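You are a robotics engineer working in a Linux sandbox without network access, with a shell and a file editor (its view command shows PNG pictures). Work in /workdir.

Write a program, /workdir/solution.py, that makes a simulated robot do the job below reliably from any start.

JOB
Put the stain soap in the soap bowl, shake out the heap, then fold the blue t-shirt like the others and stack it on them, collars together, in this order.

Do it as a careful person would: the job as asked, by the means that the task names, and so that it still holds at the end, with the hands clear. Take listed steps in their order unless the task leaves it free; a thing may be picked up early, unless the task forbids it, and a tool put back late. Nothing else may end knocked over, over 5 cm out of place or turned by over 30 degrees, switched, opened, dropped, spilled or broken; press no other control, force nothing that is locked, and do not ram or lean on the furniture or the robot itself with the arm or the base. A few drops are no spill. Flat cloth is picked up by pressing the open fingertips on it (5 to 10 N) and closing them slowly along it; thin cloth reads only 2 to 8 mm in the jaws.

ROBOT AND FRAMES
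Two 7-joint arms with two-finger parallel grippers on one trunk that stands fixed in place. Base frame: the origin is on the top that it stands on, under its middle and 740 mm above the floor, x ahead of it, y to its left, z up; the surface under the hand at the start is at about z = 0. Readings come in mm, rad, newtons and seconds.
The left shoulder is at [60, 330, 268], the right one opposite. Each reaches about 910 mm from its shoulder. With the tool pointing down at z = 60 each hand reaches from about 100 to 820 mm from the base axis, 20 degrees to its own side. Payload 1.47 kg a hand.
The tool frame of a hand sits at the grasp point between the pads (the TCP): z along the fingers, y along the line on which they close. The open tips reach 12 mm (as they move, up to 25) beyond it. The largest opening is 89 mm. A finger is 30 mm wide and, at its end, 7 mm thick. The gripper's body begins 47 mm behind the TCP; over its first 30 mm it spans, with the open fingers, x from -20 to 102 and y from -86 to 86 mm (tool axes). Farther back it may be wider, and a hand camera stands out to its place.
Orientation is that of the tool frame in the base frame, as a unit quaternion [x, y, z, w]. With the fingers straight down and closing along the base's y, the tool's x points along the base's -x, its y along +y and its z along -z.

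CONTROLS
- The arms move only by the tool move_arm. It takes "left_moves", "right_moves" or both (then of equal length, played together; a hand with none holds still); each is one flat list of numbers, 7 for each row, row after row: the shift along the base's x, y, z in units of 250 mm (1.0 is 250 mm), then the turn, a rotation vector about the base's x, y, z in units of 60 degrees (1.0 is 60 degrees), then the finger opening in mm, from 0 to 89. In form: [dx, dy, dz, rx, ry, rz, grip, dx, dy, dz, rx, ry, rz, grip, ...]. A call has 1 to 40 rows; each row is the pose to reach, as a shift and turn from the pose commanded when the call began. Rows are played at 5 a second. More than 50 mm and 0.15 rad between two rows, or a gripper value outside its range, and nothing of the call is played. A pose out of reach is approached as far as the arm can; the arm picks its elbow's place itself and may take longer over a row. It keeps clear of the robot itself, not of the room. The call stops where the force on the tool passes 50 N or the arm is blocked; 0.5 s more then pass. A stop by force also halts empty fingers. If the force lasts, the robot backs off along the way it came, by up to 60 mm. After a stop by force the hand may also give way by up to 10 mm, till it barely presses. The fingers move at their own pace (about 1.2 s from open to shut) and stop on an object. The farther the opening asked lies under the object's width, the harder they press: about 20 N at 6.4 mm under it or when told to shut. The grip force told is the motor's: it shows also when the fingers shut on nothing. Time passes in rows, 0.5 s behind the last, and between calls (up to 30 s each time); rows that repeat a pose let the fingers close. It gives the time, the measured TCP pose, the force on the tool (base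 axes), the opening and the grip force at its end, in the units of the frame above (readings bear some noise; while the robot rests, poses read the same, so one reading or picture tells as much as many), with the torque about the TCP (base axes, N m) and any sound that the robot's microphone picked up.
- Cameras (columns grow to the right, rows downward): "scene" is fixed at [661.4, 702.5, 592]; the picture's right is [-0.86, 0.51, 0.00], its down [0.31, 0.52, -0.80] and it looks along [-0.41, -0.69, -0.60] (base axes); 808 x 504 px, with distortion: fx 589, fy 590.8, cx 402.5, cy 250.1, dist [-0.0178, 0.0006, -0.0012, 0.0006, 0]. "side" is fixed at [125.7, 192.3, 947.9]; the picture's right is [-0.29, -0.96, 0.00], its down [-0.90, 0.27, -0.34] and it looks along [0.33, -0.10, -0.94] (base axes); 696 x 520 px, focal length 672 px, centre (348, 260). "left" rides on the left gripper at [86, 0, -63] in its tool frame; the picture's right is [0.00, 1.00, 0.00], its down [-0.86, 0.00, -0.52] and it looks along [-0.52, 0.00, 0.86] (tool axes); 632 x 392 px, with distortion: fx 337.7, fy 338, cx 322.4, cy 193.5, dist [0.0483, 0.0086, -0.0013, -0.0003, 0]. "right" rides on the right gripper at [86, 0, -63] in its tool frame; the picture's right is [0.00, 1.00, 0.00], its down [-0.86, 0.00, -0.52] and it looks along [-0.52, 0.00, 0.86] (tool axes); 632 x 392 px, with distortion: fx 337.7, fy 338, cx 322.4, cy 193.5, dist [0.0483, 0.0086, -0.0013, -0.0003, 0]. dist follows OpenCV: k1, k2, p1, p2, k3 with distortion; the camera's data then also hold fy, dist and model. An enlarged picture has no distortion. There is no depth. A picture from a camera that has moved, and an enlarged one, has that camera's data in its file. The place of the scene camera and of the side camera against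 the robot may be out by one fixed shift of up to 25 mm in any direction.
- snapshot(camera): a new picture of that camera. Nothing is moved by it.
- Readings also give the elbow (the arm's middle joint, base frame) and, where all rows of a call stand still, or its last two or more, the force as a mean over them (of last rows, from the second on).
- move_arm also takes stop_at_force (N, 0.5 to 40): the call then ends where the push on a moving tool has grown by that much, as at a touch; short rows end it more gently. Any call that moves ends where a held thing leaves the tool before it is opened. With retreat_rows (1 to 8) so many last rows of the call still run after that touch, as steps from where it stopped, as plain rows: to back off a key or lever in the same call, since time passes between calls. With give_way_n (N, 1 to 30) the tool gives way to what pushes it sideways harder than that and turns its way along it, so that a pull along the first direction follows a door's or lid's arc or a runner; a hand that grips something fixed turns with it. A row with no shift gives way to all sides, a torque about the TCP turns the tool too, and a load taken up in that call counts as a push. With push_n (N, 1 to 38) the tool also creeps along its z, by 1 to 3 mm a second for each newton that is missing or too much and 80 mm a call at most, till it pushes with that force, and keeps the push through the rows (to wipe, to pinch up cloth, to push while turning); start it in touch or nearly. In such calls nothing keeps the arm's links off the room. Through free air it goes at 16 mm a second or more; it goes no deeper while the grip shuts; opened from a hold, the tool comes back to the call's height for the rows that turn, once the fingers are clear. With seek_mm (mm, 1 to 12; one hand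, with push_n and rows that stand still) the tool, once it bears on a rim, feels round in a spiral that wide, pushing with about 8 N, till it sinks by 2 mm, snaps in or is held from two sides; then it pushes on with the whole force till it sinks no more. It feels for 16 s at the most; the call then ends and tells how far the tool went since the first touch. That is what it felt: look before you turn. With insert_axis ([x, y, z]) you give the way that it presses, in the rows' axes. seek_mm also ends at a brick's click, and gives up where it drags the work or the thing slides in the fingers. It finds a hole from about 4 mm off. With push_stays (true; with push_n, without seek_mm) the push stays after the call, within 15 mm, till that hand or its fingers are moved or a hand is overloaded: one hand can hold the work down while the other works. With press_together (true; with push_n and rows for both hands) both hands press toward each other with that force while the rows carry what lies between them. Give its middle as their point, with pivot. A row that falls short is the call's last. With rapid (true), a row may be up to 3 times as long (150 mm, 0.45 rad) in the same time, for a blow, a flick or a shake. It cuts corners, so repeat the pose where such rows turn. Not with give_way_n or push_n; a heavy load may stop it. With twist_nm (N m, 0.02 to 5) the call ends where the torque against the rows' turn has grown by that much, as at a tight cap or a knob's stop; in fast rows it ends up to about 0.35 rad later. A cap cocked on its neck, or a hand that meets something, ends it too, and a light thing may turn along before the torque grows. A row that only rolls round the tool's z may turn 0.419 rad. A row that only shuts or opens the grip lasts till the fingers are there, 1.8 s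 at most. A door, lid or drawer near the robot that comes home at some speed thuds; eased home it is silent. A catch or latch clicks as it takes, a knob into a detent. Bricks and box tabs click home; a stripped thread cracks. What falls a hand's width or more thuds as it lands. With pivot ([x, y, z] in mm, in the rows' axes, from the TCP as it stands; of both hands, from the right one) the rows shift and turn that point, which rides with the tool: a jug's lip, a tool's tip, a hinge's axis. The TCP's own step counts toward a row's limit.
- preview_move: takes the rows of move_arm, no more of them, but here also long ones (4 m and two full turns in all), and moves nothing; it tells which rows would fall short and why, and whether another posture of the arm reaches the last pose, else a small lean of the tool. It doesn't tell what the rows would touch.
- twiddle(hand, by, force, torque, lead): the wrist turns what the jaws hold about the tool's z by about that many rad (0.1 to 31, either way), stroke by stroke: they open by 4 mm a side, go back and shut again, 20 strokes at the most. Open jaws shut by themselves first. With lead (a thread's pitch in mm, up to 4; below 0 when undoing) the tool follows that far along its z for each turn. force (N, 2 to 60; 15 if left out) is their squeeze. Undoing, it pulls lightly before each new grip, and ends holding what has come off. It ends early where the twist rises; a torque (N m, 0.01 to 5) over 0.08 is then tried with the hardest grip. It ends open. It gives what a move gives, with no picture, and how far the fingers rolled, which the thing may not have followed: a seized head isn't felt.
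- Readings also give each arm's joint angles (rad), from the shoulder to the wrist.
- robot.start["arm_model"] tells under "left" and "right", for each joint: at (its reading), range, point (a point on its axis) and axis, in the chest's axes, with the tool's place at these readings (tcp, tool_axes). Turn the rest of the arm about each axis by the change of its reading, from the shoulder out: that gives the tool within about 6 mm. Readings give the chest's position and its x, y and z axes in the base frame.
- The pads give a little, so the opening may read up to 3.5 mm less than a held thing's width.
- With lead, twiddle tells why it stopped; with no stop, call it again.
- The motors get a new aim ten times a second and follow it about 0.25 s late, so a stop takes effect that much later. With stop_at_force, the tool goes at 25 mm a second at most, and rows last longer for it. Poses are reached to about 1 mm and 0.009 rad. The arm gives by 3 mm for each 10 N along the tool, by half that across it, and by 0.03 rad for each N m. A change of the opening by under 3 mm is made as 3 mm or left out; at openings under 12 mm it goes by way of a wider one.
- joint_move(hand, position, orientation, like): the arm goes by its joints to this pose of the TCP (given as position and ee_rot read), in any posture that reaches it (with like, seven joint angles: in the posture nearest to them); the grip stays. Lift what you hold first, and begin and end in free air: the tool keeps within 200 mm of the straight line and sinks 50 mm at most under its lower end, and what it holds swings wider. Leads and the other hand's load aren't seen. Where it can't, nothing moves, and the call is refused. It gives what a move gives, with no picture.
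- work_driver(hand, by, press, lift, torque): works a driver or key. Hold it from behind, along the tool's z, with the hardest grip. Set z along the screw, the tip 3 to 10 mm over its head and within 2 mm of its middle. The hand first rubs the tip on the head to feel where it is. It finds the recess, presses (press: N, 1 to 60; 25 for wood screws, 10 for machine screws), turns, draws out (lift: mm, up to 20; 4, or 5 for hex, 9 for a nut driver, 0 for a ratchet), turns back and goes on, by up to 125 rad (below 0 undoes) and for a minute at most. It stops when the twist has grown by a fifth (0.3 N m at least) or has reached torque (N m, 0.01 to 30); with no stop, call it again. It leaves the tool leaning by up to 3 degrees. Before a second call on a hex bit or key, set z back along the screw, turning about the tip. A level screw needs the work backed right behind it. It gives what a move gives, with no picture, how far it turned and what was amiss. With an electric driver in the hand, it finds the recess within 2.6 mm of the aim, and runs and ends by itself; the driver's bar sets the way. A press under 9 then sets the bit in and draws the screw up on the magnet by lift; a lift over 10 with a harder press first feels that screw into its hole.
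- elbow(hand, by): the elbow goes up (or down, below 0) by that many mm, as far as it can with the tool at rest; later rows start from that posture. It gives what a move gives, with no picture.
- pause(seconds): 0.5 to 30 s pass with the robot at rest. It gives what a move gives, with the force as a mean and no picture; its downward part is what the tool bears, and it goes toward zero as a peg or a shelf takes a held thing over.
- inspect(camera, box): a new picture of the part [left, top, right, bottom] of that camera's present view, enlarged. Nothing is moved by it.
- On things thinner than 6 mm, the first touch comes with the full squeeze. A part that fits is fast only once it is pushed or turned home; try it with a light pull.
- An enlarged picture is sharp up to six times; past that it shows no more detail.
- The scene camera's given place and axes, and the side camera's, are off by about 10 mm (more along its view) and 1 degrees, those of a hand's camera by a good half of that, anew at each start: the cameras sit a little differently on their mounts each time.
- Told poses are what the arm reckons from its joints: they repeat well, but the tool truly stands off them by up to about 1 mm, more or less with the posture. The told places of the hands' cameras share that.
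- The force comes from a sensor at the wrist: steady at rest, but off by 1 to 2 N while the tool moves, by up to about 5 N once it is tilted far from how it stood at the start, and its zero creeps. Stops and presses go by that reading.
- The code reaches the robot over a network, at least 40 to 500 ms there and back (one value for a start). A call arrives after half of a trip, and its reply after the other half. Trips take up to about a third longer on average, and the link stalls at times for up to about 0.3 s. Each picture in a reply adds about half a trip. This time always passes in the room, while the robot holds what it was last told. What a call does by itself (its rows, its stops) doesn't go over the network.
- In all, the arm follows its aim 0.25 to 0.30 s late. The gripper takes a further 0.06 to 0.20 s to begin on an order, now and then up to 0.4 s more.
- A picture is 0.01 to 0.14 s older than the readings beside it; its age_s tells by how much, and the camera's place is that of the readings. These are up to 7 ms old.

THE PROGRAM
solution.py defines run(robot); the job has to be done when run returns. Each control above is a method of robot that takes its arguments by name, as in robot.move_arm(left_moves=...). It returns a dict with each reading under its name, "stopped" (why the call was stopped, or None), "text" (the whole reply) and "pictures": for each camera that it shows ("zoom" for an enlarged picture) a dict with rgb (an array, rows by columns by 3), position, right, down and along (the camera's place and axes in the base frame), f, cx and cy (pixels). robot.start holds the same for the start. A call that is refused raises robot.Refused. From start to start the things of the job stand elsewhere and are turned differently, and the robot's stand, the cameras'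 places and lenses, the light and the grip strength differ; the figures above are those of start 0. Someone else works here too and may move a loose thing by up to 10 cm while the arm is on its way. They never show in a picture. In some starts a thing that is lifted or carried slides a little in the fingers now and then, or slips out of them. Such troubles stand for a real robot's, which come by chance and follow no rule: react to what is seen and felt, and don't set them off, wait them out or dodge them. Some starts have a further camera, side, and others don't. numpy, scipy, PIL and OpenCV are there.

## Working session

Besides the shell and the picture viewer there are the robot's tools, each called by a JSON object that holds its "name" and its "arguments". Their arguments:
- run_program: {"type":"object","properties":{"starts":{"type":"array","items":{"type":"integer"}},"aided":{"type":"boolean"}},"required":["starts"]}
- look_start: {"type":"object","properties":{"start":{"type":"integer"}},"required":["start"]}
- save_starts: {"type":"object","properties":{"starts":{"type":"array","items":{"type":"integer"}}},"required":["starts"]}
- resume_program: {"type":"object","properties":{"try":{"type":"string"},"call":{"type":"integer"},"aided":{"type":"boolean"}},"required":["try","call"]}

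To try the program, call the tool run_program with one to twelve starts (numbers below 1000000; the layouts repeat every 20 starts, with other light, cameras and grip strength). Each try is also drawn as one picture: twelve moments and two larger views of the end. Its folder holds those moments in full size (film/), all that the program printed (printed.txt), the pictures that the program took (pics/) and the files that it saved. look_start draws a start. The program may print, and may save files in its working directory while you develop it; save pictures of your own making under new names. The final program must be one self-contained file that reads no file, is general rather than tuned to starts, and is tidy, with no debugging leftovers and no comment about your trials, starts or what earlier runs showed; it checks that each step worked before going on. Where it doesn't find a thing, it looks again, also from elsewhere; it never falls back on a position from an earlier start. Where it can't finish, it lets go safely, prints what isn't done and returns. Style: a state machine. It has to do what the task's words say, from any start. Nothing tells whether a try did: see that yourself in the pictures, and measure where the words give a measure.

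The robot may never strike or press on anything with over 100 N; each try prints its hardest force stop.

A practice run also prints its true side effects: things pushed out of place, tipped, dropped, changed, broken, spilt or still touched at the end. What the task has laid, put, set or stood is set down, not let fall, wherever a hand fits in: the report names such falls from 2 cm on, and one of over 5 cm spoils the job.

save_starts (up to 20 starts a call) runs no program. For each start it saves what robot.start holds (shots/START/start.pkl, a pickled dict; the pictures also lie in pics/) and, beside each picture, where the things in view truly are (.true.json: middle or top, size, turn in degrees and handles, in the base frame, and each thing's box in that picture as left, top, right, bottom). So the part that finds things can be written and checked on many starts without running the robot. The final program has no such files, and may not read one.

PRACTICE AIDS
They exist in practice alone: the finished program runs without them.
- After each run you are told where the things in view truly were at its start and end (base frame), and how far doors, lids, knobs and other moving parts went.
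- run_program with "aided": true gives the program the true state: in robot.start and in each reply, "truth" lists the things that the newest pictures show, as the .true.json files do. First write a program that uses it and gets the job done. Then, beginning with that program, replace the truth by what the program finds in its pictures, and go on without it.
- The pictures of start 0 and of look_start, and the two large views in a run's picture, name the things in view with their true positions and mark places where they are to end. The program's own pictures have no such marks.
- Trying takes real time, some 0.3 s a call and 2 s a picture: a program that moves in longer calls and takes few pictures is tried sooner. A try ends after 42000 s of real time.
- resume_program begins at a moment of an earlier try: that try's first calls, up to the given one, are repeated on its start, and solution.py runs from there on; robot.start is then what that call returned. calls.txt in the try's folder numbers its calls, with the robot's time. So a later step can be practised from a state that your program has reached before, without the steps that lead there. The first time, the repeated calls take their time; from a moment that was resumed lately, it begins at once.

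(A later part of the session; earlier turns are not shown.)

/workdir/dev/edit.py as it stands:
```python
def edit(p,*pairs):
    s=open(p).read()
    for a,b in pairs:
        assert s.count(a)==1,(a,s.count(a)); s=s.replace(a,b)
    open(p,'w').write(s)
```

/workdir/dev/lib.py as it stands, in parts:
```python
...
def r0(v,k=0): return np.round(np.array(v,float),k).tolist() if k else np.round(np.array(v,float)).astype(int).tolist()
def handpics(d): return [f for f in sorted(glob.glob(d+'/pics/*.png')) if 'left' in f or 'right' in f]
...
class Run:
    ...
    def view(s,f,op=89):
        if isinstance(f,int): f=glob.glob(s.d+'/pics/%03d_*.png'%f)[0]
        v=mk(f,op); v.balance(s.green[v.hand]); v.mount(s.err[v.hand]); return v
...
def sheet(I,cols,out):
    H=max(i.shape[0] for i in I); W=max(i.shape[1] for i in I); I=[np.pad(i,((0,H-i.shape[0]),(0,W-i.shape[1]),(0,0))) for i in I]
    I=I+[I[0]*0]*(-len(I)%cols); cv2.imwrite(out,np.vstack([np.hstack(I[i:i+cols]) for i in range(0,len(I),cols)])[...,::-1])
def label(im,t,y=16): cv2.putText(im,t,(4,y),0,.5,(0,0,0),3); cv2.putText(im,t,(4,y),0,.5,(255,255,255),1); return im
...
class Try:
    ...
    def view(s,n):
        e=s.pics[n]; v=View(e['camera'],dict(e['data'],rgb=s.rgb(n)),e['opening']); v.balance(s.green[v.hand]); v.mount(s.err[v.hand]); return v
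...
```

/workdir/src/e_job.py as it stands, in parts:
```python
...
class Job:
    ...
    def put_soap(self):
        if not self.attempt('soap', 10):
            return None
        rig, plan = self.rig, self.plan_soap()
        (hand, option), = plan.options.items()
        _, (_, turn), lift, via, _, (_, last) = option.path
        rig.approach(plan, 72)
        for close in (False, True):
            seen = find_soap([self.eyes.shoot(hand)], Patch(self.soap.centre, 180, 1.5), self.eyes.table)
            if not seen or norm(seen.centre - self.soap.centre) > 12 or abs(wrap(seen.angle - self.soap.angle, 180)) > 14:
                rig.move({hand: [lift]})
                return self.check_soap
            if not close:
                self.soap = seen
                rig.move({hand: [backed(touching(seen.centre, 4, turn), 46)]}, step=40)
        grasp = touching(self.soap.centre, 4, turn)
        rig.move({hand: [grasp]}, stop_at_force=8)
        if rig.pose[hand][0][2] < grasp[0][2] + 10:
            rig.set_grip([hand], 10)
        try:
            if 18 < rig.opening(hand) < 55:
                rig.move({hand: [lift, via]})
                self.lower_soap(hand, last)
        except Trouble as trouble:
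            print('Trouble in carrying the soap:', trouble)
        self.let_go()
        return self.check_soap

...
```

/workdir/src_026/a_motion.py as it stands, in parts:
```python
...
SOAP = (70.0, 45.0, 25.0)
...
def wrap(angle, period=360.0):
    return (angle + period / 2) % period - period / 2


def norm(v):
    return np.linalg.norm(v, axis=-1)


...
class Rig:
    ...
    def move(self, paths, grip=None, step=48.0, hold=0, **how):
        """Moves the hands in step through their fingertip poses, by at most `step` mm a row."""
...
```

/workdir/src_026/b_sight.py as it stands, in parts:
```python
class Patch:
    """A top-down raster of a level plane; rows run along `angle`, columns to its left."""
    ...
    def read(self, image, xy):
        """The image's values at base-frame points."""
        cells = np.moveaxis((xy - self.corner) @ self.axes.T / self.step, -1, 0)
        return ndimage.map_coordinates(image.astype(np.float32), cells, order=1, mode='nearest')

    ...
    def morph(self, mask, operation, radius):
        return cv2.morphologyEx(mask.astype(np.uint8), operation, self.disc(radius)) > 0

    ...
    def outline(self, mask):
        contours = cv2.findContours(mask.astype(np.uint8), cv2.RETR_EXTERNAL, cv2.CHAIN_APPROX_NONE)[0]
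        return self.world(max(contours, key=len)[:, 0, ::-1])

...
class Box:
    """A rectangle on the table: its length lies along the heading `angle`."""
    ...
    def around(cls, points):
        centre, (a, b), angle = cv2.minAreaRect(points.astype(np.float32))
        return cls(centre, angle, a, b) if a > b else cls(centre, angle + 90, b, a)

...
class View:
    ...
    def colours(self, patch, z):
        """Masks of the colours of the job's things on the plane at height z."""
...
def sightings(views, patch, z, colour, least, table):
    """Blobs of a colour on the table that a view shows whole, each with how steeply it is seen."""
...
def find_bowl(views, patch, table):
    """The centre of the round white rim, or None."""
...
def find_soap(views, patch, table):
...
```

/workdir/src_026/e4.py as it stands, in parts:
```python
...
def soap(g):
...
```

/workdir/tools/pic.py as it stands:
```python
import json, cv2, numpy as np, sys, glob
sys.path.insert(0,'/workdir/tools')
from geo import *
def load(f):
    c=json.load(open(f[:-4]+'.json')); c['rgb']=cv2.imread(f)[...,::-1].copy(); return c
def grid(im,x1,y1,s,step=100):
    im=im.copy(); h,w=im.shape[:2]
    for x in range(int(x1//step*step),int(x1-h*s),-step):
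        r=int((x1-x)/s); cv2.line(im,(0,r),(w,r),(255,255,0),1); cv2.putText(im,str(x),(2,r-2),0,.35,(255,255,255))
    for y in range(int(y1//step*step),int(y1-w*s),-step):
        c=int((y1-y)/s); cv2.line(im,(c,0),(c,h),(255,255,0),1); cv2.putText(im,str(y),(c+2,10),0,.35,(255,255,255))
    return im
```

View /workdir/view/a.png

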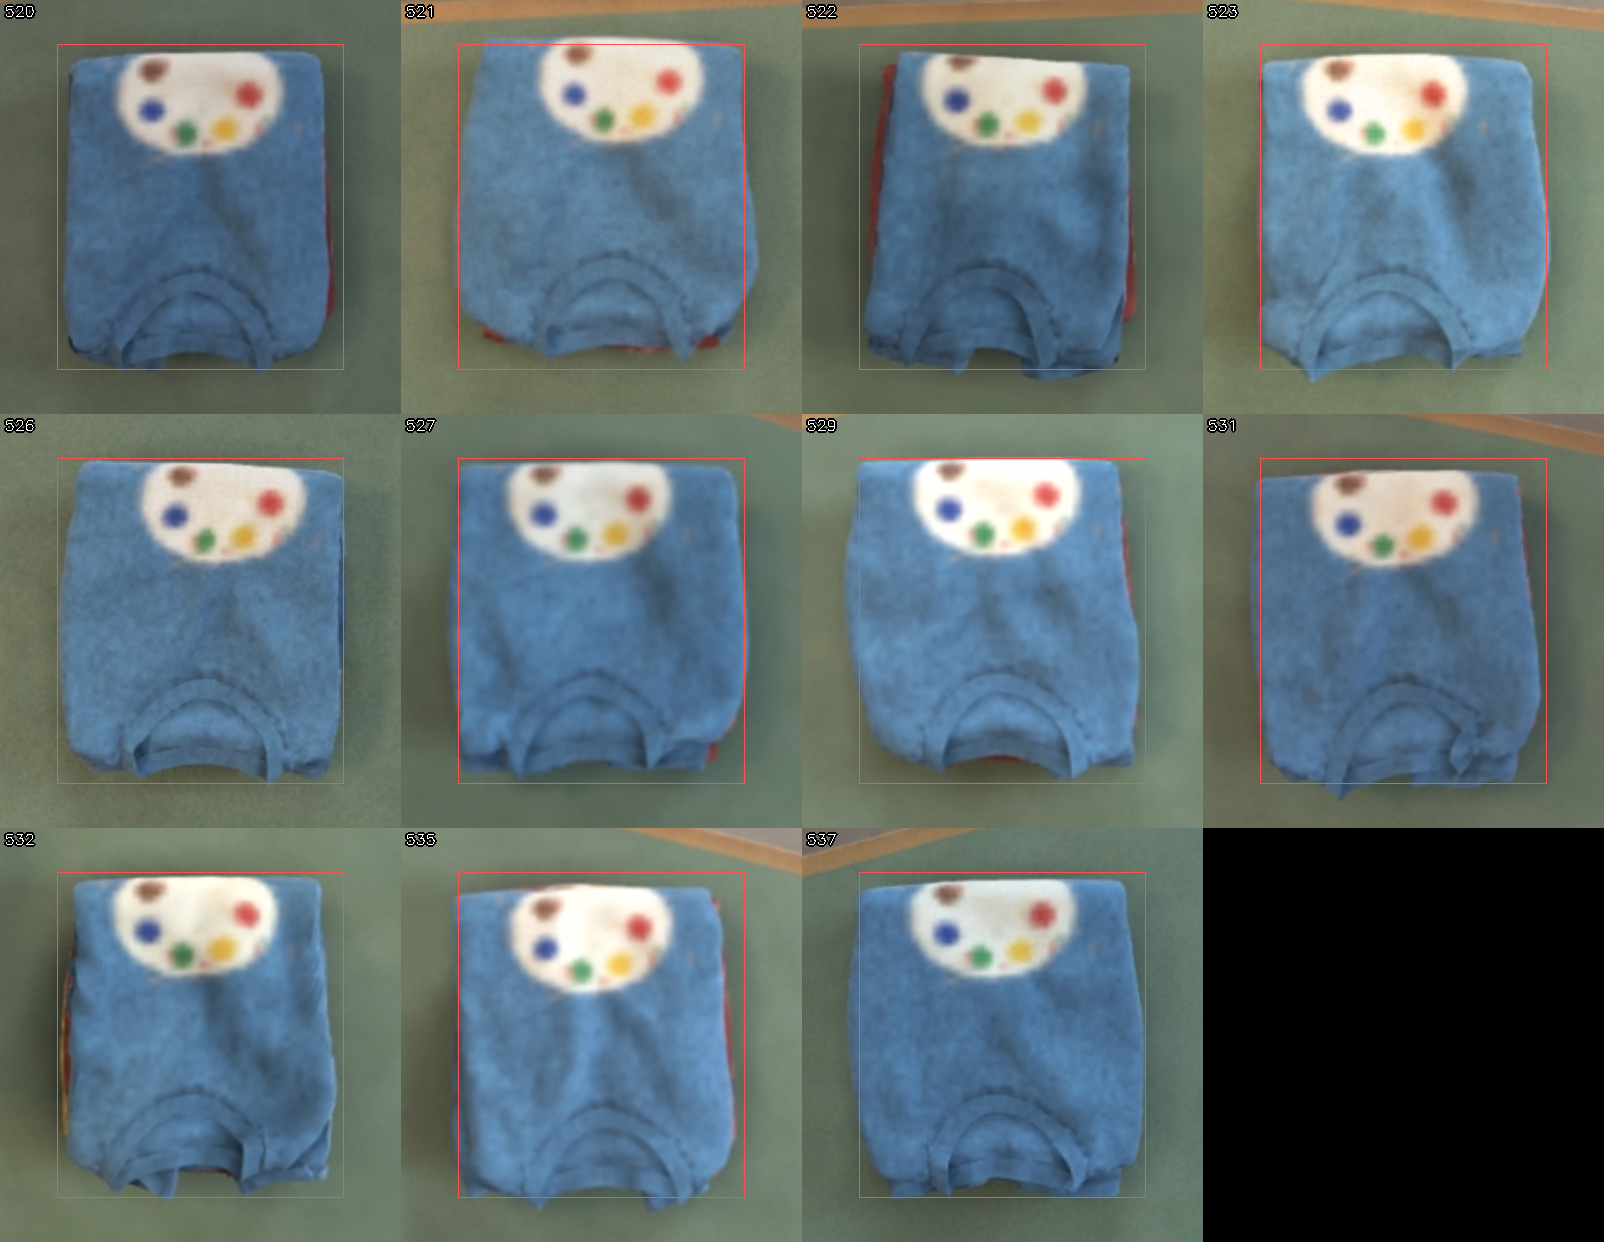

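```bash
cd /workdir; cat dev/lib.py; grep -n "def find_soap" -A60 src/b_sight.py; head -60 runs/026_start524/calls.txt | cut -c1-200; cat runs/026_start524/printed.txt
```

```text
import sys,time,json,glob,os,re,pickle; sys.path.insert(0,'/workdir/tools')
from pic import load
for _f in ('a_motion','b_sight','c_cloth','d_hands','e_job'):
    if os.path.exists(f'/workdir/src/{_f}.py'): exec(compile(open(f'/workdir/src/{_f}.py').read(),_f+'.py','exec'))
def r0(v,k=0): return np.round(np.array(v,float),k).tolist() if k else np.round(np.array(v,float)).astype(int).tolist()
def handpics(d): return [f for f in sorted(glob.glob(d+'/pics/*.png')) if 'left' in f or 'right' in f]
def mk(f,op=89): return View('left' if 'left' in f else 'right',load(f),op)
class Run:
    def __init__(s,d,sl=slice(2,10)):
        s.d=d; s.V=[mk(f) for f in handpics(d)[sl]]
        s.green={h:np.median(np.concatenate([v.table_tones() for v in s.V if v.hand==h]),0) for h in HANDS}
        for v in s.V: v.balance(s.green[v.hand])
        c=d+'/mount.pkl'
        if not os.path.exists(c): pickle.dump(mount_errors(s.V),open(c,'wb'))
        s.err=pickle.load(open(c,'rb'))
        for v in s.V: v.mount(s.err[v.hand])
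        s.table=find_table(s.V)
    def view(s,f,op=89):
        if isinstance(f,int): f=glob.glob(s.d+'/pics/%03d_*.png'%f)[0]
        v=mk(f,op); v.balance(s.green[v.hand]); v.mount(s.err[v.hand]); return v
def show(patch,img): return np.ascontiguousarray(img[::-1,::-1])
def px(patch,xy):
    c=(np.array(xy)-patch.corner)@patch.axes.T/patch.step; return np.stack([patch.shape[1]-1-c[...,1],patch.shape[0]-1-c[...,0]],-1).round().astype(np.int32)
def sheet(I,cols,out):
    H=max(i.shape[0] for i in I); W=max(i.shape[1] for i in I); I=[np.pad(i,((0,H-i.shape[0]),(0,W-i.shape[1]),(0,0))) for i in I]
    I=I+[I[0]*0]*(-len(I)%cols); cv2.imwrite(out,np.vstack([np.hstack(I[i:i+cols]) for i in range(0,len(I),cols)])[...,::-1])
def label(im,t,y=16): cv2.putText(im,t,(4,y),0,.5,(0,0,0),3); cv2.putText(im,t,(4,y),0,.5,(255,255,255),1); return im
def drawbox(im,patch,b,col=(255,255,0)): cv2.polylines(im,[px(patch,[b.point(a*b.length/2,c*b.width/2) for a,c in((1,1),(1,-1),(-1,-1),(-1,1))])],True,col,1)
def looks(d):
    fs=sorted(glob.glob(d+'/pics/*.png')); out=[]
    for i,f in enumerate(fs):
        if 'scene' in f and i>4 and 'scene' not in fs[i-1] and fs[i-1][-8:]==fs[i-2][-8:] and json.load(open(fs[i-2][:-3]+'json'))['position'][2]>550: out.append(fs[i-2])
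    return out
def pic(v,c,half,s,z=4,ang=0,outline=True):
    q=Patch((c.points.min(0)+c.points.max(0))/2,half,s,ang); im=show(q,v.onto(q,z,v.rgb))
    if outline: cv2.polylines(im,[px(q,c.outline)],True,(255,255,0),1)
    return q,im
class Try:
    """A run with the events.pkl layer"""
    def __init__(s,d):
        if not os.path.isdir(d): d=sorted(glob.glob('/workdir/runs/*_start%s'%d))[-1]
        s.d=d; s.name=d.split('start')[-1]; s.E=pickle.load(open(d+'/events.pkl','rb')); c=[e for e in s.E if e['kind']=='calib'][-1]
        s.green,s.err,s.table,s.bowl,s.pile=c['green'],c['errors'],B_(c['table']),c['bowl'],B_(c['pile'])
        s.pics={e['n']:e for e in s.E if e['kind']=='pic'}; s.looks=[e for e in s.E if e['kind']=='look']; s.takes=[e for e in s.E if e['kind']=='take']
    def rgb(s,n): return cv2.imread(s.d+'/v%03d.png'%n)[...,::-1].copy()
    def view(s,n):
        e=s.pics[n]; v=View(e['camera'],dict(e['data'],rgb=s.rgb(n)),e['opening']); v.balance(s.green[v.hand]); v.mount(s.err[v.hand]); return v
    def tagged(s,t): return [n for n,e in s.pics.items() if e['tag']==t]
    def truth(s,n,name='blue'): return next((t for t in s.pics[n]['truth'] or [] if name in t['name']),None)
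def B_(b): return b and Box(b[:2],*b[2:])
def batch(*k): return [Try(d) for a in k for d in sorted(glob.glob('/workdir/runs/%03d_start*'%a),key=lambda d:int(d.split('start')[-1])) if os.path.exists(d+'/events.pkl')]
class R0:
    class Refused(Exception): pass
    def __init__(s,i): s.start=pickle.load(open(f'/workdir/shots/{i}/start.pkl','rb'))
def job_of(T):
    J=Job(R0(int(T.name)%20)); J.bowl,J.pile,J.eyes.table=T.bowl,T.pile,T.table; return J
def explain(J,plan):
    paths={h:o.path for h,o in plan.options.items()}; n=len(next(iter(paths.values()))); B={}
    for h,p in paths.items():
        arm=J.rig.arms[h]; q0,st,b=arm.follow([p],[4]*(n-1)); B[h]=b[0]; print(h,'strain',r0(st,1),'own',r0(plan.options[h].cost,1),getattr(plan.options[h],'way',''))
        q=q0
        for k in range(n):
            for sh in ((1,) if k==0 else (.25,.5,.75,1)):
                P=p[0] if k==0 else between(p[k-1],p[k],sh); q,e=arm.inverse(q,tcp_of(P)[None],P[1].as_matrix()[None],6)
            print('   ',k,r0(p[k][0]),r0(q[0],2),r0(e,3),r0(arm.follow([p[:k+1]],[4]*k)[1],1))
    if len(B)==2:
        a,b=B['left'],B['right']; d=norm(a[:,:,None,:3]-b[:,None,:,:3])-a[:,:,None,3]-b[:,None,:,3]
        print('gap',[(r0(x.min()),*map(int,np.unravel_index(x.argmin(),x.shape))) for x in d[::4]])
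210:def find_soap(views, patch, table):
211-    found = []
212-    for blob, _, slant in sightings(views, patch, SOAP[2] / 2, 'yellow', 900, table):
213-        box = Box.around(patch.outline(blob))
214-        if .6 * SOAP[0] < box.length < 1.5 * SOAP[0] and .8 * SOAP[2] < box.width < 1.6 * SOAP[1]:
215-            found.append((slant, box))
216-    return min(found, key=lambda f: f[0])[1] if found else None
217-
218-
219-def square_up(patch, mask, angle):
220-    """The rectangle along the middle parts of a roughly rectangular mask's four sides."""
221-    outline, centre = patch.outline(mask), patch.xy[mask].mean(0)
222-    for _ in range(3):
223-        axes = np.array([unit(angle), unit(angle + 90)])
224-        local, half = (outline - centre) @ axes.T, 2 * abs((patch.xy[mask] - centre) @ axes.T).mean(0)
225-        sides, tilts = {}, []
226-        for k, sign in itertools.product((0, 1), (1, -1)):
227-            side = local[(sign * local[:, k] > 0) & (abs(local[:, 1 - k]) < .75 * half[1 - k])]
228-            if len(side) < 10:
229-                raise Trouble('the cloth has no four sides')
230-            sides[k, sign] = np.median(side[:, k]) + sign * patch.step / 2
231-            tilts.append((2 * k - 1) * np.degrees(np.arctan(np.polyfit(side[:, 1 - k], side[:, k], 1)[0])))
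232-        centre = centre + np.array([sides[k, 1] + sides[k, -1] for k in (0, 1)]) / 2 @ axes
233-        angle += np.mean(tilts)
234-    return Box(centre, angle, *(sides[k, 1] - sides[k, -1] for k in (0, 1)))
235-
236-
237-def find_pile(views, patch, table):
238-    """The top shirt of the pile, its length heading from the collar to the end that shows the print."""
239-    found = []
240-    for blob, colours, slant in sightings(views, patch, PILE_HEIGHT - 6, 'red', 20000, table):
241-        shirt = patch.hull(blob)
242-        box, motif = Box.around(patch.outline(shirt)), colours['white'] & shirt
243-        if 150 < box.width and box.length < 300 and patch.area(motif) > 1000:
244-            toward = heading(patch.xy[motif].mean(0) - box.centre)
245-            found.append((slant, square_up(patch, shirt, toward + wrap(box.angle - toward, 90))))
246-    return min(found, key=lambda f: f[0])[1] if found else None
247-
248-
249-class Eyes:
250-    """Takes pictures with the hand cameras, once these are calibrated on a round of views."""
251-    ROUND = (((380, 330, 560), 0, 31), ((400, 20, 560), -70, 31), ((480, 330, 420), 55, 31), ((480, 200, 480), 0, 58))
252-
253-    def __init__(self, rig):
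254-        self.rig, self.green, self.errors, self.table = rig, None, None, None
255-
256-    def shoot(self, hand):
257-        view = View(hand, self.rig.robot.snapshot(camera=hand)['pictures'][hand], self.rig.opening(hand))
258-        if self.errors:
259-            view.balance(self.green[hand])
260-            view.mount(self.errors[hand])
261-        return view
262-
263-    def look_round(self, offset=0.0):
264-        """Views of the whole table from both hands; the first round also calibrates the cameras."""
265-        views = [] if self.errors else [self.shoot(hand) for hand in HANDS]
266-        self.rig.rest()
267-        for hand in HANDS:
268-            if self.rig.grip[hand] < 85:
269-                self.rig.set_grip([hand], 89)
270-            for (x, y, z), camera, lean in self.ROUND:
1 0.2 s snapshot
2 0.5 s snapshot
3 4.2 s joint_move
4 8.1 s joint_move
5 9.7 s joint_move
6 9.9 s snapshot
7 12.5 s joint_move
8 12.7 s snapshot
9 16.7 s joint_move
10 16.9 s snapshot
11 18.9 s joint_move
12 19.1 s snapshot
13 21.2 s joint_move
14 23.4 s joint_move
15 23.6 s snapshot
16 26.2 s joint_move
17 26.4 s snapshot
18 30.4 s joint_move
19 30.6 s snapshot
20 32.6 s joint_move
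21 32.8 s snapshot
22 34.9 s joint_move
23 39.0 s move_arm
24 41.4 s joint_move
25 41.6 s snapshot
26 43.5 s move_arm
27 43.7 s snapshot
28 44.9 s move_arm
29 46.3 s move_arm
30 51.8 s joint_move
31 52.0 s snapshot
32 53.7 s move_arm
33 59.2 s joint_move
34 59.5 s snapshot
35 60.9 s move_arm
36 62.3 s move_arm
37 68.2 s joint_move
38 68.3 s snapshot
39 70.0 s move_arm
40 75.5 s joint_move
41 75.7 s snapshot
42 77.3 s move_arm
43 78.7 s move_arm
44 84.1 s joint_move
45 84.3 s snapshot
46 86.0 s move_arm
47 91.9 s joint_move
48 92.1 s snapshot
49 93.6 s move_arm
50 95.0 s move_arm
51 101.4 s joint_move
52 101.6 s snapshot
53 103.3 s move_arm
54 108.8 s joint_move
55 109.0 s snapshot
56 110.4 s move_arm
57 112.0 s move_arm
58 118.2 s joint_move
59 118.4 s snapshot
60 120.0 s move_arm
Not done: the soap is not in its bowl
Not done: the blue shirt is not neatly on the pile
```

```bash
cd /workdir; sed -n 1,210p src/b_sight.py; sed -n 268,330p src/b_sight.py; ls runs/026_start524/pics | grep png | head -60 | tr '\n' ' '
```

```text
class Patch:
    """A top-down raster of a level plane; rows run along `angle`, columns to its left."""

    def __init__(self, centre, half, step, angle=0.0):
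        self.step, self.axes = step, np.array([unit(angle), unit(angle + 90)])
        half = np.broadcast_to(half, 2)
        self.shape = tuple(int(2 * h / step) + 1 for h in half)
        self.corner = np.array(centre[:2], float) - half @ self.axes
        self.xy = self.world(np.moveaxis(np.indices(self.shape), 0, -1))

    def world(self, cells):
        return self.corner + self.step * np.asarray(cells, float) @ self.axes

    def read(self, image, xy):
        """The image's values at base-frame points."""
        cells = np.moveaxis((xy - self.corner) @ self.axes.T / self.step, -1, 0)
        return ndimage.map_coordinates(image.astype(np.float32), cells, order=1, mode='nearest')

    def disc(self, radius):
        size = 2 * int(round(radius / self.step)) + 1
        return cv2.getStructuringElement(cv2.MORPH_ELLIPSE, (size, size))

    def morph(self, mask, operation, radius):
        return cv2.morphologyEx(mask.astype(np.uint8), operation, self.disc(radius)) > 0

    def depth(self, mask):
        """Distance from the mask's border in mm: positive inside, negative outside."""
        inner, outer = (cv2.distanceTransform(m.astype(np.uint8), cv2.DIST_L2, 0) for m in (mask, ~mask))
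        return np.where(mask, inner - .5, .5 - outer) * self.step

    def blobs(self, mask, least):
        """The connected parts of the mask with at least that area, largest first."""
        count, labels, stats, _ = cv2.connectedComponentsWithStats(mask.astype(np.uint8))
        areas = stats[:, cv2.CC_STAT_AREA] * self.step ** 2
        return [labels == k for k in sorted(range(1, count), key=lambda k: -areas[k]) if areas[k] >= least]

    def area(self, mask):
        return mask.sum() * self.step ** 2

    def outline(self, mask):
        contours = cv2.findContours(mask.astype(np.uint8), cv2.RETR_EXTERNAL, cv2.CHAIN_APPROX_NONE)[0]
        return self.world(max(contours, key=len)[:, 0, ::-1])

    def hull(self, mask):
        filled = np.zeros(self.shape, np.uint8)
        return cv2.fillConvexPoly(filled, cv2.convexHull(cv2.findNonZero(mask.astype(np.uint8))), 1) > 0


class Box:
    """A rectangle on the table: its length lies along the heading `angle`."""

    def __init__(self, centre, angle, length, width):
        self.centre, self.angle, self.length, self.width = np.array(centre, float), angle, length, width
        self.axes = np.array([unit(angle), unit(angle + 90)])

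    @classmethod
    def around(cls, points):
        centre, (a, b), angle = cv2.minAreaRect(points.astype(np.float32))
        return cls(centre, angle, a, b) if a > b else cls(centre, angle + 90, b, a)

    def point(self, along, across):
        return self.centre + np.array([along, across]) @ self.axes

    def corners(self):
        return np.array([self.point(a * self.length / 2, b * self.width / 2) for a in (1, -1) for b in (1, -1)])

    def local(self, xy):
        return (xy - self.centre) @ self.axes.T

    def outside(self, xy):
        """Distance of points from the rectangle, negative inside."""
        over = abs(self.local(xy)) - [self.length / 2, self.width / 2]
        return norm(np.maximum(over, 0)) + np.minimum(over.max(-1), 0)


class View:
    """A picture of a hand camera. Its colours are read as log ratios against the table's green."""

    def __init__(self, hand, picture, opening):
        self.hand, self.rgb = hand, np.ascontiguousarray(picture['rgb'])
        self.lens = np.array([[picture['f'], 0, picture['cx']], [0, picture.get('fy', picture['f']), picture['cy']], [0, 0, 1]])
        self.dist = np.array(picture.get('dist', [0] * 5), float)
        self.told = np.array([picture[k] for k in ('right', 'down', 'along')]).T, np.array(picture['position'])
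        self.frame, self.position = self.told
        red, green, blue = np.moveaxis(np.log(cv2.GaussianBlur(self.rgb.astype(np.float32), (0, 0), .7) + 6), -1, 0)
        self.tones = np.dstack([green, red - green, blue - green])
        self.clear = np.ones(self.rgb.shape[:2], np.uint8)
        for side in (1, -1):
            finger = np.array([(x, side * y, z) for z, thick, wide in ((33 - opening / 7, 12, 10), (-35, 25, 22))
                               for x in (-wide, wide) for y in (opening / 2 - 4, opening / 2 + thick)]) - [86, 0, -63]
            pixels = self.pixels(finger @ np.array([[0, 1, 0], [-.86, 0, -.52], [-.52, 0, .86]]).T)
            cv2.fillConvexPoly(self.clear, cv2.convexHull(pixels.astype(np.int32)), 0)

    def pixels(self, local):
        depth = np.maximum(local[..., 2], 1e-3)
        x, y = np.clip(local[..., 0] / depth, -3, 3), np.clip(local[..., 1] / depth, -3, 3)
        k1, k2, p1, p2, k3 = self.dist
        r2 = np.minimum(x * x + y * y, 1.5)
        gain = 1 + k1 * r2 + k2 * r2 ** 2 + k3 * r2 ** 3
        bent = np.stack([x * gain + 2 * p1 * x * y + p2 * (r2 + 2 * x * x), y * gain + p1 * (r2 + 2 * y * y) + 2 * p2 * x * y], -1)
        return (bent * np.diag(self.lens)[:2] + self.lens[:2, 2]).astype(np.float32)

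    def rays(self, pixels):
        flat = cv2.undistortPoints(np.array(pixels, float).reshape(-1, 1, 2), self.lens, self.dist)[:, 0]
        rays = np.c_[flat, np.ones(len(flat))]
        return rays / norm(rays)[:, None]

    def mount(self, error):
        """Corrects the told camera pose by a turn and a shift in the camera's own axes."""
        frame, position = self.told
        self.frame, self.position = frame @ Rot.from_rotvec(error[:3]).as_matrix(), position + frame @ error[3:]

    def onto(self, patch, z, image):
        pixels = self.pixels((np.dstack([patch.xy, np.full(patch.shape, z)]) - self.position) @ self.frame)
        return cv2.remap(image, pixels, None, cv2.INTER_LINEAR)

    def table_tones(self):
        patch = Patch((380, 0), (260, 380), 8)
        tones = self.onto(patch, 0, self.tones)[self.onto(patch, 0, self.clear) > 0]
        return tones[(tones[:, 1] < .12) & (tones[:, 1] > -.24) & (tones[:, 2] < -.04) & (tones[:, 2] > -.42)]

    def balance(self, green):
        """Takes the camera's cast and this picture's exposure out of the tones."""
        tones = self.table_tones()
        level = tones[norm(tones[:, 1:] - green[1:]) < .06, 0]
        self.tones = self.tones - np.float32([np.median(level) if len(level) > 40 else green[0], *green[1:]])

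    def colours(self, patch, z):
        """Masks of the colours of the job's things on the plane at height z."""
        seen = self.onto(patch, z, self.clear) > 0
        light, red, blue = np.moveaxis(self.onto(patch, z, self.tones), -1, 0)
        masks = dict(green=(np.hypot(red + .02, blue - .02) < .11) & (abs(light) < .6),
                     blue=(blue - .6 * red > .25) & (red < .04) & (blue > .12),
                     red=(red > .45) & (blue > -.14),
                     yellow=(light > .15) & (blue - .5 * red < -.17) & (red < .33),
                     white=(light > .27) & (blue > .02) & (red > -.08) & (red < .3),
                     warm=(light + 3 * blue > -.15) & (red > .05), seen=seen)
        return {name: mask & seen for name, mask in masks.items()}


def mount_errors(views):
    """How each hand camera sits on its mount, from features that several pictures share."""
    sift, features, matches = cv2.SIFT_create(1500, contrastThreshold=.004), [], []
    for view in views:
        keys, looks = sift.detectAndCompute(cv2.cvtColor(view.rgb, cv2.COLOR_RGB2GRAY), view.clear)
        pixels = np.array([k.pt for k in keys])
        plain = cv2.erode((norm(view.tones[..., 1:]) < .13).astype(np.uint8), np.ones((9, 9)))
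        features.append((view.rays(pixels), np.sqrt(looks / looks.sum(1, keepdims=True)), plain[tuple(pixels.T[::-1].astype(int))] > 0))
    for i, j in itertools.combinations(range(len(views)), 2):
        alike = features[i][1] @ features[j][1].T
        best, (second, first) = alike.argmax(1), np.sort(alike, 1)[:, -2:].T
        for a in np.flatnonzero((1 - first < .7 * (1 - second)) & (alike.argmax(0)[best] == np.arange(len(best)))):
            matches.append([i, j, *features[i][0][a], *features[j][0][best[a]], features[i][2][a] & features[j][2][best[a]]])
    matches = np.array(matches).reshape(-1, 9)
    frames, positions = (np.array([view.told[k] for view in views]) for k in (0, 1))
    which, spread = [HANDS.index(view.hand) for view in views], np.repeat([.01, 5.0], 3)

    def meet(x):
        errors = (x.reshape(2, 6) * spread)[which]
        frame, position = frames @ Rot.from_rotvec(errors[:, :3]).as_matrix(), positions + (frames @ errors[:, 3:, None])[..., 0]
        i, j = matches[:, :2].T.astype(int)
        a, b = (frame[i] @ matches[:, 2:5, None])[..., 0], (frame[j] @ matches[:, 5:8, None])[..., 0]
        across, base = np.cross(a, b), position[j] - position[i]
        sine = np.maximum(norm(across), 1e-6)
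        reach = (np.cross(base, b) * across).sum(1) / sine ** 2
        return (base * across).sum(1) / sine, position[i, 2] + reach * a[:, 2], sine

    def misfit(x):
        miss, height, sine = meet(x)
        return np.r_[miss, (height * sine)[matches[:, 8] > 0], 1.5 * x]

    x = np.zeros(12)
    miss, height, sine = meet(x)
    matches = matches[(abs(miss) < 30) & (height > -60) & (height < 160) & (sine > .12)]
    for scale in (4, 1.5):
        x = least_squares(misfit, x, loss='cauchy', f_scale=scale).x
    return dict(zip(HANDS, x.reshape(2, 6) * spread))


def find_table(views):
    patch = Patch((500, 0), (900, 1300), 8)
    green = sum(patch.morph(view.colours(patch, 0)['green'], cv2.MORPH_OPEN, 16) for view in views) > 0
    table = Box.around(patch.outline(patch.blobs(green, 0)[0]))
    return Box(table.centre, table.angle, table.length + 20, table.width + 20)


def sightings(views, patch, z, colour, least, table):
    """Blobs of a colour on the table that a view shows whole, each with how steeply it is seen."""
    for view in views:
        colours = view.colours(patch, z)
        hidden = patch.morph(~colours['seen'], cv2.MORPH_DILATE, 6)
        for blob in patch.blobs(patch.morph(colours[colour], cv2.MORPH_OPEN, 4), least):
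            centre = patch.xy[blob].mean(0)
            if table.outside(centre) < -20 and not (blob & hidden).any():
                yield blob, colours, norm(centre - view.position[:2]) / view.position[2] + view.position[2] / 2000


def find_bowl(views, patch, table):
    """The centre of the round white rim, or None."""
    found = []
    for blob, _, slant in sightings(views, patch, BOWL_HEIGHT, 'white', 4000, table):
        centre, radius = cv2.minEnclosingCircle(patch.outline(blob).astype(np.float32))
        if abs(radius - BOWL_RADIUS) < 7 and patch.area(patch.hull(blob)) > .88 * np.pi * radius ** 2:
            found.append((slant, centre))
    return np.array(min(found)[1]) if found else None


def find_soap(views, patch, table):
            if self.rig.grip[hand] < 85:
                self.rig.set_grip([hand], 89)
            for (x, y, z), camera, lean in self.ROUND:
                self.rig.travel({hand: ((at((x - offset, y * SIDE[hand]), z), tool(camera * SIDE[hand], lean)), None)})
                views.append(self.shoot(hand))
            self.rig.rest([hand])
        if not self.errors:
            self.green = {h: np.median(np.concatenate([v.table_tones() for v in views if v.hand == h]), 0) for h in HANDS}
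            for view in views:
                view.balance(self.green[view.hand])
            self.errors = mount_errors(views)
            for view in views:
                view.mount(self.errors[view.hand])
            self.table = find_table(views)
        return views

    def above(self, xy, height=690.0, angle=0.0):
        """A view from as straight above the point as a hand gets, the picture's top toward `angle` if it can."""
        def options(hand, _):
            out, found = xy - self.rig.arms[hand].base, []
            for back, lower, turn in itertools.product((0, 100, 200, 300), (0, 70), (0, 30, -30, 60, -60, 90, -90)):
                if back and turn:
                    continue
                pose = tool(heading(out) if back else angle + turn, 31 + np.degrees(np.arctan2(back, height - lower)))
                camera = at(xy - back * out / norm(out), height - lower)
                found.append(Option([(camera - pose.apply([86, 0, -63 - TIP]), pose)],
                                    back / 15 + lower / 20 + abs(turn) / 20 + norm(out) / 150))
            return found

        plan = self.rig.assign([xy], options)
        self.rig.approach(plan, 89)
        return self.shoot(plan.hands[0])
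000_left.png 000_right.png 000_scene.png 000_side.png 001_left.png 002_right.png 007_left.png 009_left.png 012_left.png 014_left.png 018_right.png 020_right.png 023_right.png 025_right.png 030_left.png 032_left.png 038_left.png 042_left.png 047_left.png 051_left.png 056_left.png 060_left.png 065_left.png 069_left.png 074_left.png 078_left.png 083_left.png 087_left.png 092_left.png 095_left.png 100_left.png 104_left.png 108_left.png 112_left.png 117_left.png 
```

```bash
cd /workdir; cat > dev/soap524.py <<'EOF'
exec(open('/workdir/dev/lib.py').read())
d='/workdir/runs/026_start524'
R=Run(d,slice(2,12))
fs=handpics(d)[12:]
I=[]
for f in fs[:30]:
    v=R.view(f,72)
    P=Patch(np.array([400,-80.]),400,1.5)
    s=find_soap([v],P,R.table)
    pos=json.load(open(f[:-3]+'json'))['position']
    bl=[(r0(Box.around(P.outline(b)).centre),r0([Box.around(P.outline(b)).length,Box.around(P.outline(b)).width,Box.around(P.outline(b)).angle])) for b,_,_ in sightings([v],P,SOAP[2]/2,'yellow',900,R.table)]
    print(os.path.basename(f),r0(pos),s and (r0(s.centre),r0([s.angle,s.length,s.width])),bl)
    if len(I)<6: I.append(label(cv2.imread(f)[...,::-1].copy(),os.path.basename(f)))
sheet(I,3,'/workdir/view/a.png')
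EOF
python dev/soap524.py
```

```text
030_left.png [438, -124, 295] ([449, -125], [161, 71, 46]) [([449, -125], [71, 46, 161])]
032_left.png [482, -136, 164] None []
038_left.png [211, 320, 521] ([387, -76], [160, 69, 45]) [([387, -76], [69, 45, 160])]
042_left.png [375, -63, 294] ([381, -67], [160, 71, 46]) [([381, -67], [71, 46, 160])]
047_left.png [212, 319, 521] ([387, -76], [160, 69, 45]) [([387, -76], [69, 45, 160])]
051_left.png [374, -63, 294] ([381, -67], [160, 71, 46]) [([381, -67], [71, 46, 160])]
056_left.png [212, 320, 521] ([387, -76], [159, 69, 45]) [([387, -76], [69, 45, 159])]
060_left.png [374, -64, 295] ([381, -67], [160, 71, 46]) [([381, -67], [71, 46, 160])]
065_left.png [212, 319, 521] ([387, -76], [160, 69, 45]) [([387, -76], [69, 45, 160])]
069_left.png [375, -64, 294] ([381, -67], [160, 72, 46]) [([381, -67], [72, 46, 160])]
074_left.png [212, 319, 521] ([387, -76], [159, 69, 45]) [([387, -76], [69, 45, 159])]
078_left.png [375, -64, 294] ([381, -67], [160, 71, 46]) [([381, -67], [71, 46, 160])]
083_left.png [212, 319, 521] ([387, -76], [160, 69, 45]) [([387, -76], [69, 45, 160])]
087_left.png [374, -64, 294] ([381, -67], [160, 71, 46]) [([381, -67], [71, 46, 160])]
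092_left.png [211, 319, 521] ([387, -76], [160, 69, 45]) [([387, -76], [69, 45, 160])]
095_left.png [374, -63, 294] ([381, -67], [160, 71, 46]) [([381, -67], [71, 46, 160])]
100_left.png [212, 319, 520] ([387, -76], [160, 69, 45]) [([387, -76], [69, 45, 160])]
104_left.png [375, -64, 294] ([381, -67], [160, 71, 46]) [([381, -67], [71, 46, 160])]
108_left.png [212, 319, 520] ([387, -76], [160, 69, 45]) [([387, -76], [69, 45, 160])]
112_left.png [374, -63, 295] ([381, -67], [160, 71, 46]) [([381, -67], [71, 46, 160])]
117_left.png [212, 319, 521] ([387, -76], [160, 69, 45]) [([387, -76], [69, 45, 160])]
```

```bash
cd /workdir; cat > dev/soap524b.py <<'EOF'
exec(open('/workdir/dev/lib.py').read())
d='/workdir/runs/026_start524'
R=Run(d,slice(2,12))
t=R.table; patch=Patch(t.centre,(t.length/2,t.width/2),2.5,t.angle)
bowl=find_bowl(R.V,patch,t); print('bowl',bowl)
for n in (38,47,56):
    v=R.view(n,89); s=find_soap([v],Patch(bowl,400,2.0),t)
    print(n,s and (r0(s.centre),r0([s.angle,s.length,s.width])))
EOF
python dev/soap524b.py; for s in 521 529 535 520; do echo == $s; cat runs/026_start$s/printed.txt; done; cat dev/cseq.py
```

```text
bowl [211.68008423 319.87432861]
38 ([387, -63], [0, 74, 34])
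47 ([387, -63], [0, 74, 34])
56 ([387, -63], [180, 74, 34])
== 521
Trouble in shake_out: the cloth has slipped out of the jaws
Trouble in stack: too little cloth in the jaws
Trouble in stack: too little cloth in the jaws
Trouble in stack: too little cloth in the jaws
== 529
Trouble in stack: too little cloth in the jaws
== 535
== 520
exec(open('/workdir/dev/lib.py').read())
d=glob.glob('/workdir/runs/*_start%s'%sys.argv[1])[-1]; R=Run(d,slice(2,12)); I=[]; lo,hi=(map(int,sys.argv[2:4]) if sys.argv[2:] else (50,999)); last=None
for f in handpics(d)[12:]:
    n=int(os.path.basename(f)[:3])
    if not lo<=n<=hi: continue
    v=R.view(f); t='%d'%n
    try:
        c=Cloth(v,R.table,4); q=Patch(c.centre,(320,340),2.2); b=c.body()
        if b: t+=' %s %.0f'%('up' if b.face_up else 'down',norm(c.neck(b)-b.centre)); e=c.edges(b,(60,140,220)); t+=' w%d a%d'%((e[1]+e[-1]).min(),b.angle)
    except Exception as e: continue
    if last and n-last<6: I.pop()
    last=n; I.append(label(show(q,v.onto(q,4,v.rgb)),t))
sheet(I,6,'/workdir/view/%s.png'%os.environ.get('O','a'))
```

```bash
cd /workdir; sed -n 260,620p src/e_job.py
```

```text
        pinches = [(place.point(200, side * 100), place.angle) for side in (1, -1)]
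        return self.hands.plan_lay(pinches, place, HEAP).cost + self.rehearse_hem_lay(place, 340, True)

    def choose_spots(self):
        self.rig.obstacles = [(lambda xy: norm(xy - self.bowl) - BOWL_RADIUS, BOWL_HEIGHT), (lambda xy: self.pile.outside(xy), PILE_HEIGHT)]
        angles = range(-40, 101, 10)
        self.spot = self.best_place(FLAT, {a: (wrap(a - self.pile.angle) / 21) ** 2 for a in angles}, self.rehearse_folding)
        self.rough_spot = self.best_place(SHAKEN, {a: (a / 20) ** 2 for a in angles}, self.rehearse_shaking)
        return self.size_up

    def size_up(self):
        """Looks at how the shirt lies and picks the step that suits it."""
        cloth = self.look(height=690.0 if self.frame else 450.0)
        if self.pile.outside(cloth.centre) < 0:
            return self.check_stack
        body = cloth.body()
        if body and not body.face_up and abs(wrap(body.angle - self.spot.angle)) < 35:
            neck, edges, slack = cloth.neck(body), cloth.edges(body, (60, 140, 220)), 6 * self.count['rough lay']
            if norm(neck - body.centre) > 482 - 2 * slack and (edges[1] + edges[-1]).min() > 340 - slack:
                self.frame = Box(body.centre, heading(neck - body.centre), norm(neck - body.centre), body.width)
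                self.count['folding'] += 1
                for name in ('survey', 'fetch', 'rough lay', 'flap', 'half', 'carry', 'pat'):
                    self.count[name] = 0
                return self.fold_side
            self.count['rough lay'] = min(self.count['rough lay'] + 1, 3)
        return self.open_out

    def open_out(self):
        """Has the shirt lifted: by its hem if that shows, but not twice running, since that rolls the hem up."""
        if not self.attempt('lift', self.MAX_LIFTS):
            return None
        if not self.cloth.body():
            return self.shake_out
        return self.turn_round if self.hem_used else self.lay_flat

    def shake_out(self):
        """Lifts the shirt by two of its ends, or by the nearest points to them that are in reach; now and then by others.

        A shirt that is spread from the last shake is taken crosswise to the way it hung, and by its hem if that shows."""
        cloth, pairs, plans = self.cloth, [], []
        self.count['shake'] += 1
        spread = self.frame is self.rough_spot and len(cloth.points) > SPREAD
        tips = cloth.tips(self.rough_spot if spread else None)
        for pair in tips[:3]:
            if spread and cloth.like_hem(*pair):
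                plan = self.plan_shake(pair, self.spot, SHOULDER, HEM_SPAN)
                if plan.cost < 1.5 * FEASIBLE:
                    return self.lay(plan, self.spot)
        for a, b in tips[self.count['shake'] % 4 == 0:][:3]:
            near = [(tip, point) for tip, other in ((a, b), (b, a)) for point in cloth.beside(other, tip)[:4]]
            pairs += [(a, b)] + sorted(near, key=lambda pair: min(norm(pair[1] - a), norm(pair[1] - b)))
        for rank, pair in enumerate(pairs):
            if cheapest(plans).cost > 12 + 5 * rank:
                plans.append(self.plan_shake(pair, self.rough_spot, HEAP))
        return self.lay(cheapest(plans), self.rough_spot) if cheapest(plans).cost < 2 * FEASIBLE else self.fetch

    def plan_shake(self, tips, place, style, span=None):
        """Takes two tips that lie on the table, with a deeper bite after a lift that failed."""
        pinches = [self.cloth.pinch(tip, 4 + 8 * min(self.count['failed lift'], 2)) for tip in tips]
        on_table = all(self.eyes.table.outside(point) < 5 for point, _ in pinches)
        return cheapest(self.hands.plan_lay(order, place, style, span) for order in (pinches, pinches[::-1]) if on_table)

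    def fetch(self):
        """Brings the shirt to the middle with one hand, from the pile or from where two hands don't reach it."""
        inner = self.cloth.points[self.cloth.depth(self.cloth.points) > min(25, self.cloth.field.max() - 3)]
        on_pile = self.pile.outside(inner) < -35
        inner = inner[on_pile if on_pile.any() else self.pile.outside(inner) > min(CLEAR, self.pile.outside(inner).max() - 3)]
        point = inner[norm(inner - self.rough_spot.point(150, 0)).argmin()]
        plan = self.hands.plan_fetch(point, PILE_HEIGHT * on_pile.any(), self.rough_spot)
        if plan.cost > 2 * FEASIBLE or not self.attempt('fetch', 5):
            return None
        self.frame, self.shirt_at = self.rough_spot, self.rough_spot.point(250, 0)
        self.hands.carry_out(plan)
        return self.survey if on_pile.any() else self.size_up

    def turn_round(self):
        """Lifts the shirt by the end opposite its hem and lays it so that the hands can take the hem without crossing."""
        body = self.cloth.body()
        pinches = [SHOULDER.pinch(self.cloth.end(body, side * 140, 1), body.axes[0]) for side in (1, -1)]
        length = max(body.local(point)[0] for point, _ in pinches)

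        def cost_and_plan(place, budget=np.inf):
            found = [(np.inf, cheapest([]))]
            for order, face_up in ((pinches, not body.face_up), (pinches[::-1], body.face_up)):
                after = self.rehearse_hem_lay(place, length, face_up)
                if after < min(budget, 2 * FEASIBLE):
                    plan = self.hands.plan_lay(order, place, SHOULDER, 280, min((length + 60) / 490, 1))
                    found.append((plan.cost + after, plan))
            return min(found, key=lambda pair: pair[0])

        room = [(-45, 225), (100, 225), (length / 2 + 65, 205), (length + 30, 185), (length + 30, 60)]
        place = self.best_place(room, {a: 0 for a in range(-105, 106, 15)}, lambda place, budget: cost_and_plan(place, budget)[0])
        plan = cost_and_plan(place)[1]
        return self.lay(plan, place) if plan.cost < 2 * FEASIBLE else self.shake_out

    def lay_flat(self):
        """Lays the shirt face down by its hem."""
        body = self.cloth.body()
        plan = self.plan_hem_lay(body, body.face_up, self.spot, self.cloth)
        return self.lay(plan, self.spot) if plan.cost < 1.5 * FEASIBLE else self.turn_round

    def lay(self, plan, place):
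        self.frame, self.shirt_at, self.hem_used = place, place.point(220, 0), place is self.spot
        self.count['failed lift'] += 1
        self.hands.lay(plan, place)
        self.count['failed lift'] = 0
        return self.size_up

    def sides_out(self):
        """The cloth's reach to each side along the body, and for each side whether its hem and its sleeve are still out."""
        edges = self.cloth.edges(self.frame, np.linspace(25, self.frame.length - 60, 12))
        return edges, {side: (edges[side][0] > HALF_WIDTH + 38, edges[side][7:].max() > HALF_WIDTH + 48) for side in (1, -1)}

    def fold_side(self):
        """Folds in a side that is still out, with both hands at once where they can.

        The fold line follows the shirt's drift, and evens out the other side's width."""
        frame, (edges, out) = self.frame, self.sides_out()
        side = 1 if any(out[1]) else -1
        drift = np.clip(side * frame.local(self.cloth.neck(frame))[1], -16, 16)
        lacking = np.zeros(2) if any(out[-side]) else HALF_WIDTH - edges[-side][[1, -2]] - drift
        jobs = self.flap_jobs(frame, side, frame.point(0, side * edges[side][0]), self.cloth.sleeve(frame, side),
                              HALF_WIDTH + drift + np.clip(lacking, -10, 10))
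        jobs = [job for job, needed in zip(jobs, out[side]) if needed]
        plan = self.hands.plan_fold(jobs)
        if plan.cost > 1.5 * FEASIBLE:
            plan = self.hands.plan_fold(jobs[-1:])
        if plan.cost > 1.5 * FEASIBLE:
            return self.open_out
        self.shirt_at = frame.point(frame.length / 2, 0)
        self.hands.carry_out(plan)
        return self.check_sides

    def excess(self, frame, lengths, widths, beyond):
        """Puts a box round the cloth; tells by how much it misses these sizes, or cloth sticks out farther than `beyond`."""
        box = self.shape = square_up(self.cloth.patch, self.cloth.mask, frame.angle)
        return max(lengths[0] - box.length, box.length - lengths[1], widths[0] - box.width, box.width - widths[1],
                   box.outside(self.cloth.outline).max() - beyond)

    def last_folding(self):
        return self.count['folding'] >= self.MAX_FOLDINGS or self.count['lift'] > self.MAX_LIFTS - 10

    def good_enough(self, excess):
        """Whether to go on with a fold; when the tries run out, a nearly right one has to do."""
        return excess < 15 * self.last_folding()

    def check_sides(self):
        cloth, frame = self.look(6), self.frame
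        if norm(cloth.neck(frame) - frame.point(frame.length, 0)) > 35:
            return self.size_up
        if np.any(list(self.sides_out()[1].values())):
            return self.fold_side if self.attempt('flap', 4) else self.open_out
        neat = self.good_enough(self.excess(frame, (450, 510), (158, 222), 22))
        return self.fold_half if neat and self.attempt('half', 3) else self.open_out

    def fold_half(self):
        """Folds the collar end onto the hem, drawing the collar toward the middle."""
        cloth, strip = self.cloth, self.shape
        frame = Box(strip.point(-strip.length / 2, 0), strip.angle, 0, strip.width)
        length, drift = frame.local(cloth.neck(frame))
        shoulders = [cloth.corner(frame, length - 25, side * strip.width / 2) for side in (1, -1)]
        plan = self.hands.plan_fold(self.half_jobs(frame, length, shoulders, np.clip(-.55 * drift, -7, 7)))
        if plan.cost > 1.5 * FEASIBLE:
            return self.open_out
        self.hands.carry_out(plan)
        self.shirt_at = frame.point(length / 4, 0)
        return self.check_packet

    def packet_excess(self, frame, filled, narrowest):
        """How far the cloth is from a packet of the pile's size that fills this share of its box, with half of the print
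        in the middle of its far end."""
        excess, box = self.excess(frame, (216, 262), (narrowest, 230), 15), self.shape
        along, across = box.local(self.cloth.patch.xy[self.cloth.motif]).T
        lacking = filled - (box.outside(self.cloth.points) < 0).sum() / (box.length * box.width)
        return max(excess, 1000 * lacking, 15 - along.min(), abs(across.mean()) - 22) if len(along) > 2500 else np.inf

    def check_packet(self):
        """Looks once more at the pile, and then at the folded shirt."""
        view = self.eyes.above(self.pile.centre, 520)
        self.pile = find_pile([view], Patch(self.pile.centre, 300, 2.0), self.eyes.table) or self.pile
        if self.pile.outside(self.look(14, 520).centre) < 0:
            return self.check_stack
        neat = self.good_enough(self.packet_excess(self.frame, .948, 176))
        return self.stack if neat and self.attempt('carry', 3) else self.size_up

    def stack(self):
        """Carries the packet to the pile; after a pinch that missed some of its layers, the fingers are set more level."""
        edges = {side: self.cloth.end(self.shape, side * HOLD, -1) for side in (1, -1)}
        plan = self.hands.plan_carry(self.shape, edges, self.pile, level=self.count['carry'] > 1)
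        if plan.cost > 4 * FEASIBLE:
            return None
        self.hands.carry_out(plan, pause=6, least=ALL_LAYERS if self.count['carry'] < 3 else ANY_CLOTH)
        self.frame, self.shirt_at = self.pile, self.pile.centre
        return self.check_stack

    def check_stack(self):
        """Measures the shirt against the pile, before and after patting; takes it off for another folding if it doesn't fit."""
        cloth, pile = self.look(PILE_HEIGHT + 14, 520), self.pile
        excess = self.packet_excess(pile, .935, 184)
        off = abs(pile.local(self.shape.corners()) - pile.local(pile.corners())).max()
        excess = max(excess, off - 24, self.shape.outside(cloth.red).max(initial=0) - 25)
        self.stacked = excess < 0
        if excess < 8 and self.attempt('pat', 1):
            return self.pat
        return None if self.stacked or self.last_folding() else self.fetch

    def pat(self):
        plan = self.hands.plan_pats(self.shape)
        if plan.cost < 2 * FEASIBLE:
            self.hands.pat(plan)
        return self.check_stack


def run(robot):
    Job(robot).run()
```

```bash
cd /workdir; python - <<'EOF'
import sys; sys.path.insert(0,'dev')
from edit import edit
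edit('src/b_sight.py',("""        hidden = patch.morph(~colours['seen'], cv2.MORPH_DILATE, 6)
""","""        hidden = patch.morph(~np.pad(colours['seen'][1:-1, 1:-1], 1), cv2.MORPH_DILATE, 6)
"""))
edit('src/e_job.py',("""            if not seen or norm(seen.centre - self.soap.centre) > 12 or abs(wrap(seen.angle - self.soap.angle, 180)) > 14:
                rig.move({hand: [lift]})
                return self.check_soap
""","""            if not seen or norm(seen.centre - self.soap.centre) > 12 or abs(wrap(seen.angle - self.soap.angle, 180)) > 14:
                rig.move({hand: [lift]})
                if seen and not close:
                    self.soap = seen
                    return self.put_soap
                return self.check_soap
"""))
EOF
python dev/soap524b.py; (O=a python dev/cseq.py 521 & O=b python dev/cseq.py 529; wait); (O=c python dev/cseq.py 535 & O=d python dev/cseq.py 520; wait)
```

```text
bowl [211.68008423 319.87432861]
38 None
47 None
56 None
```

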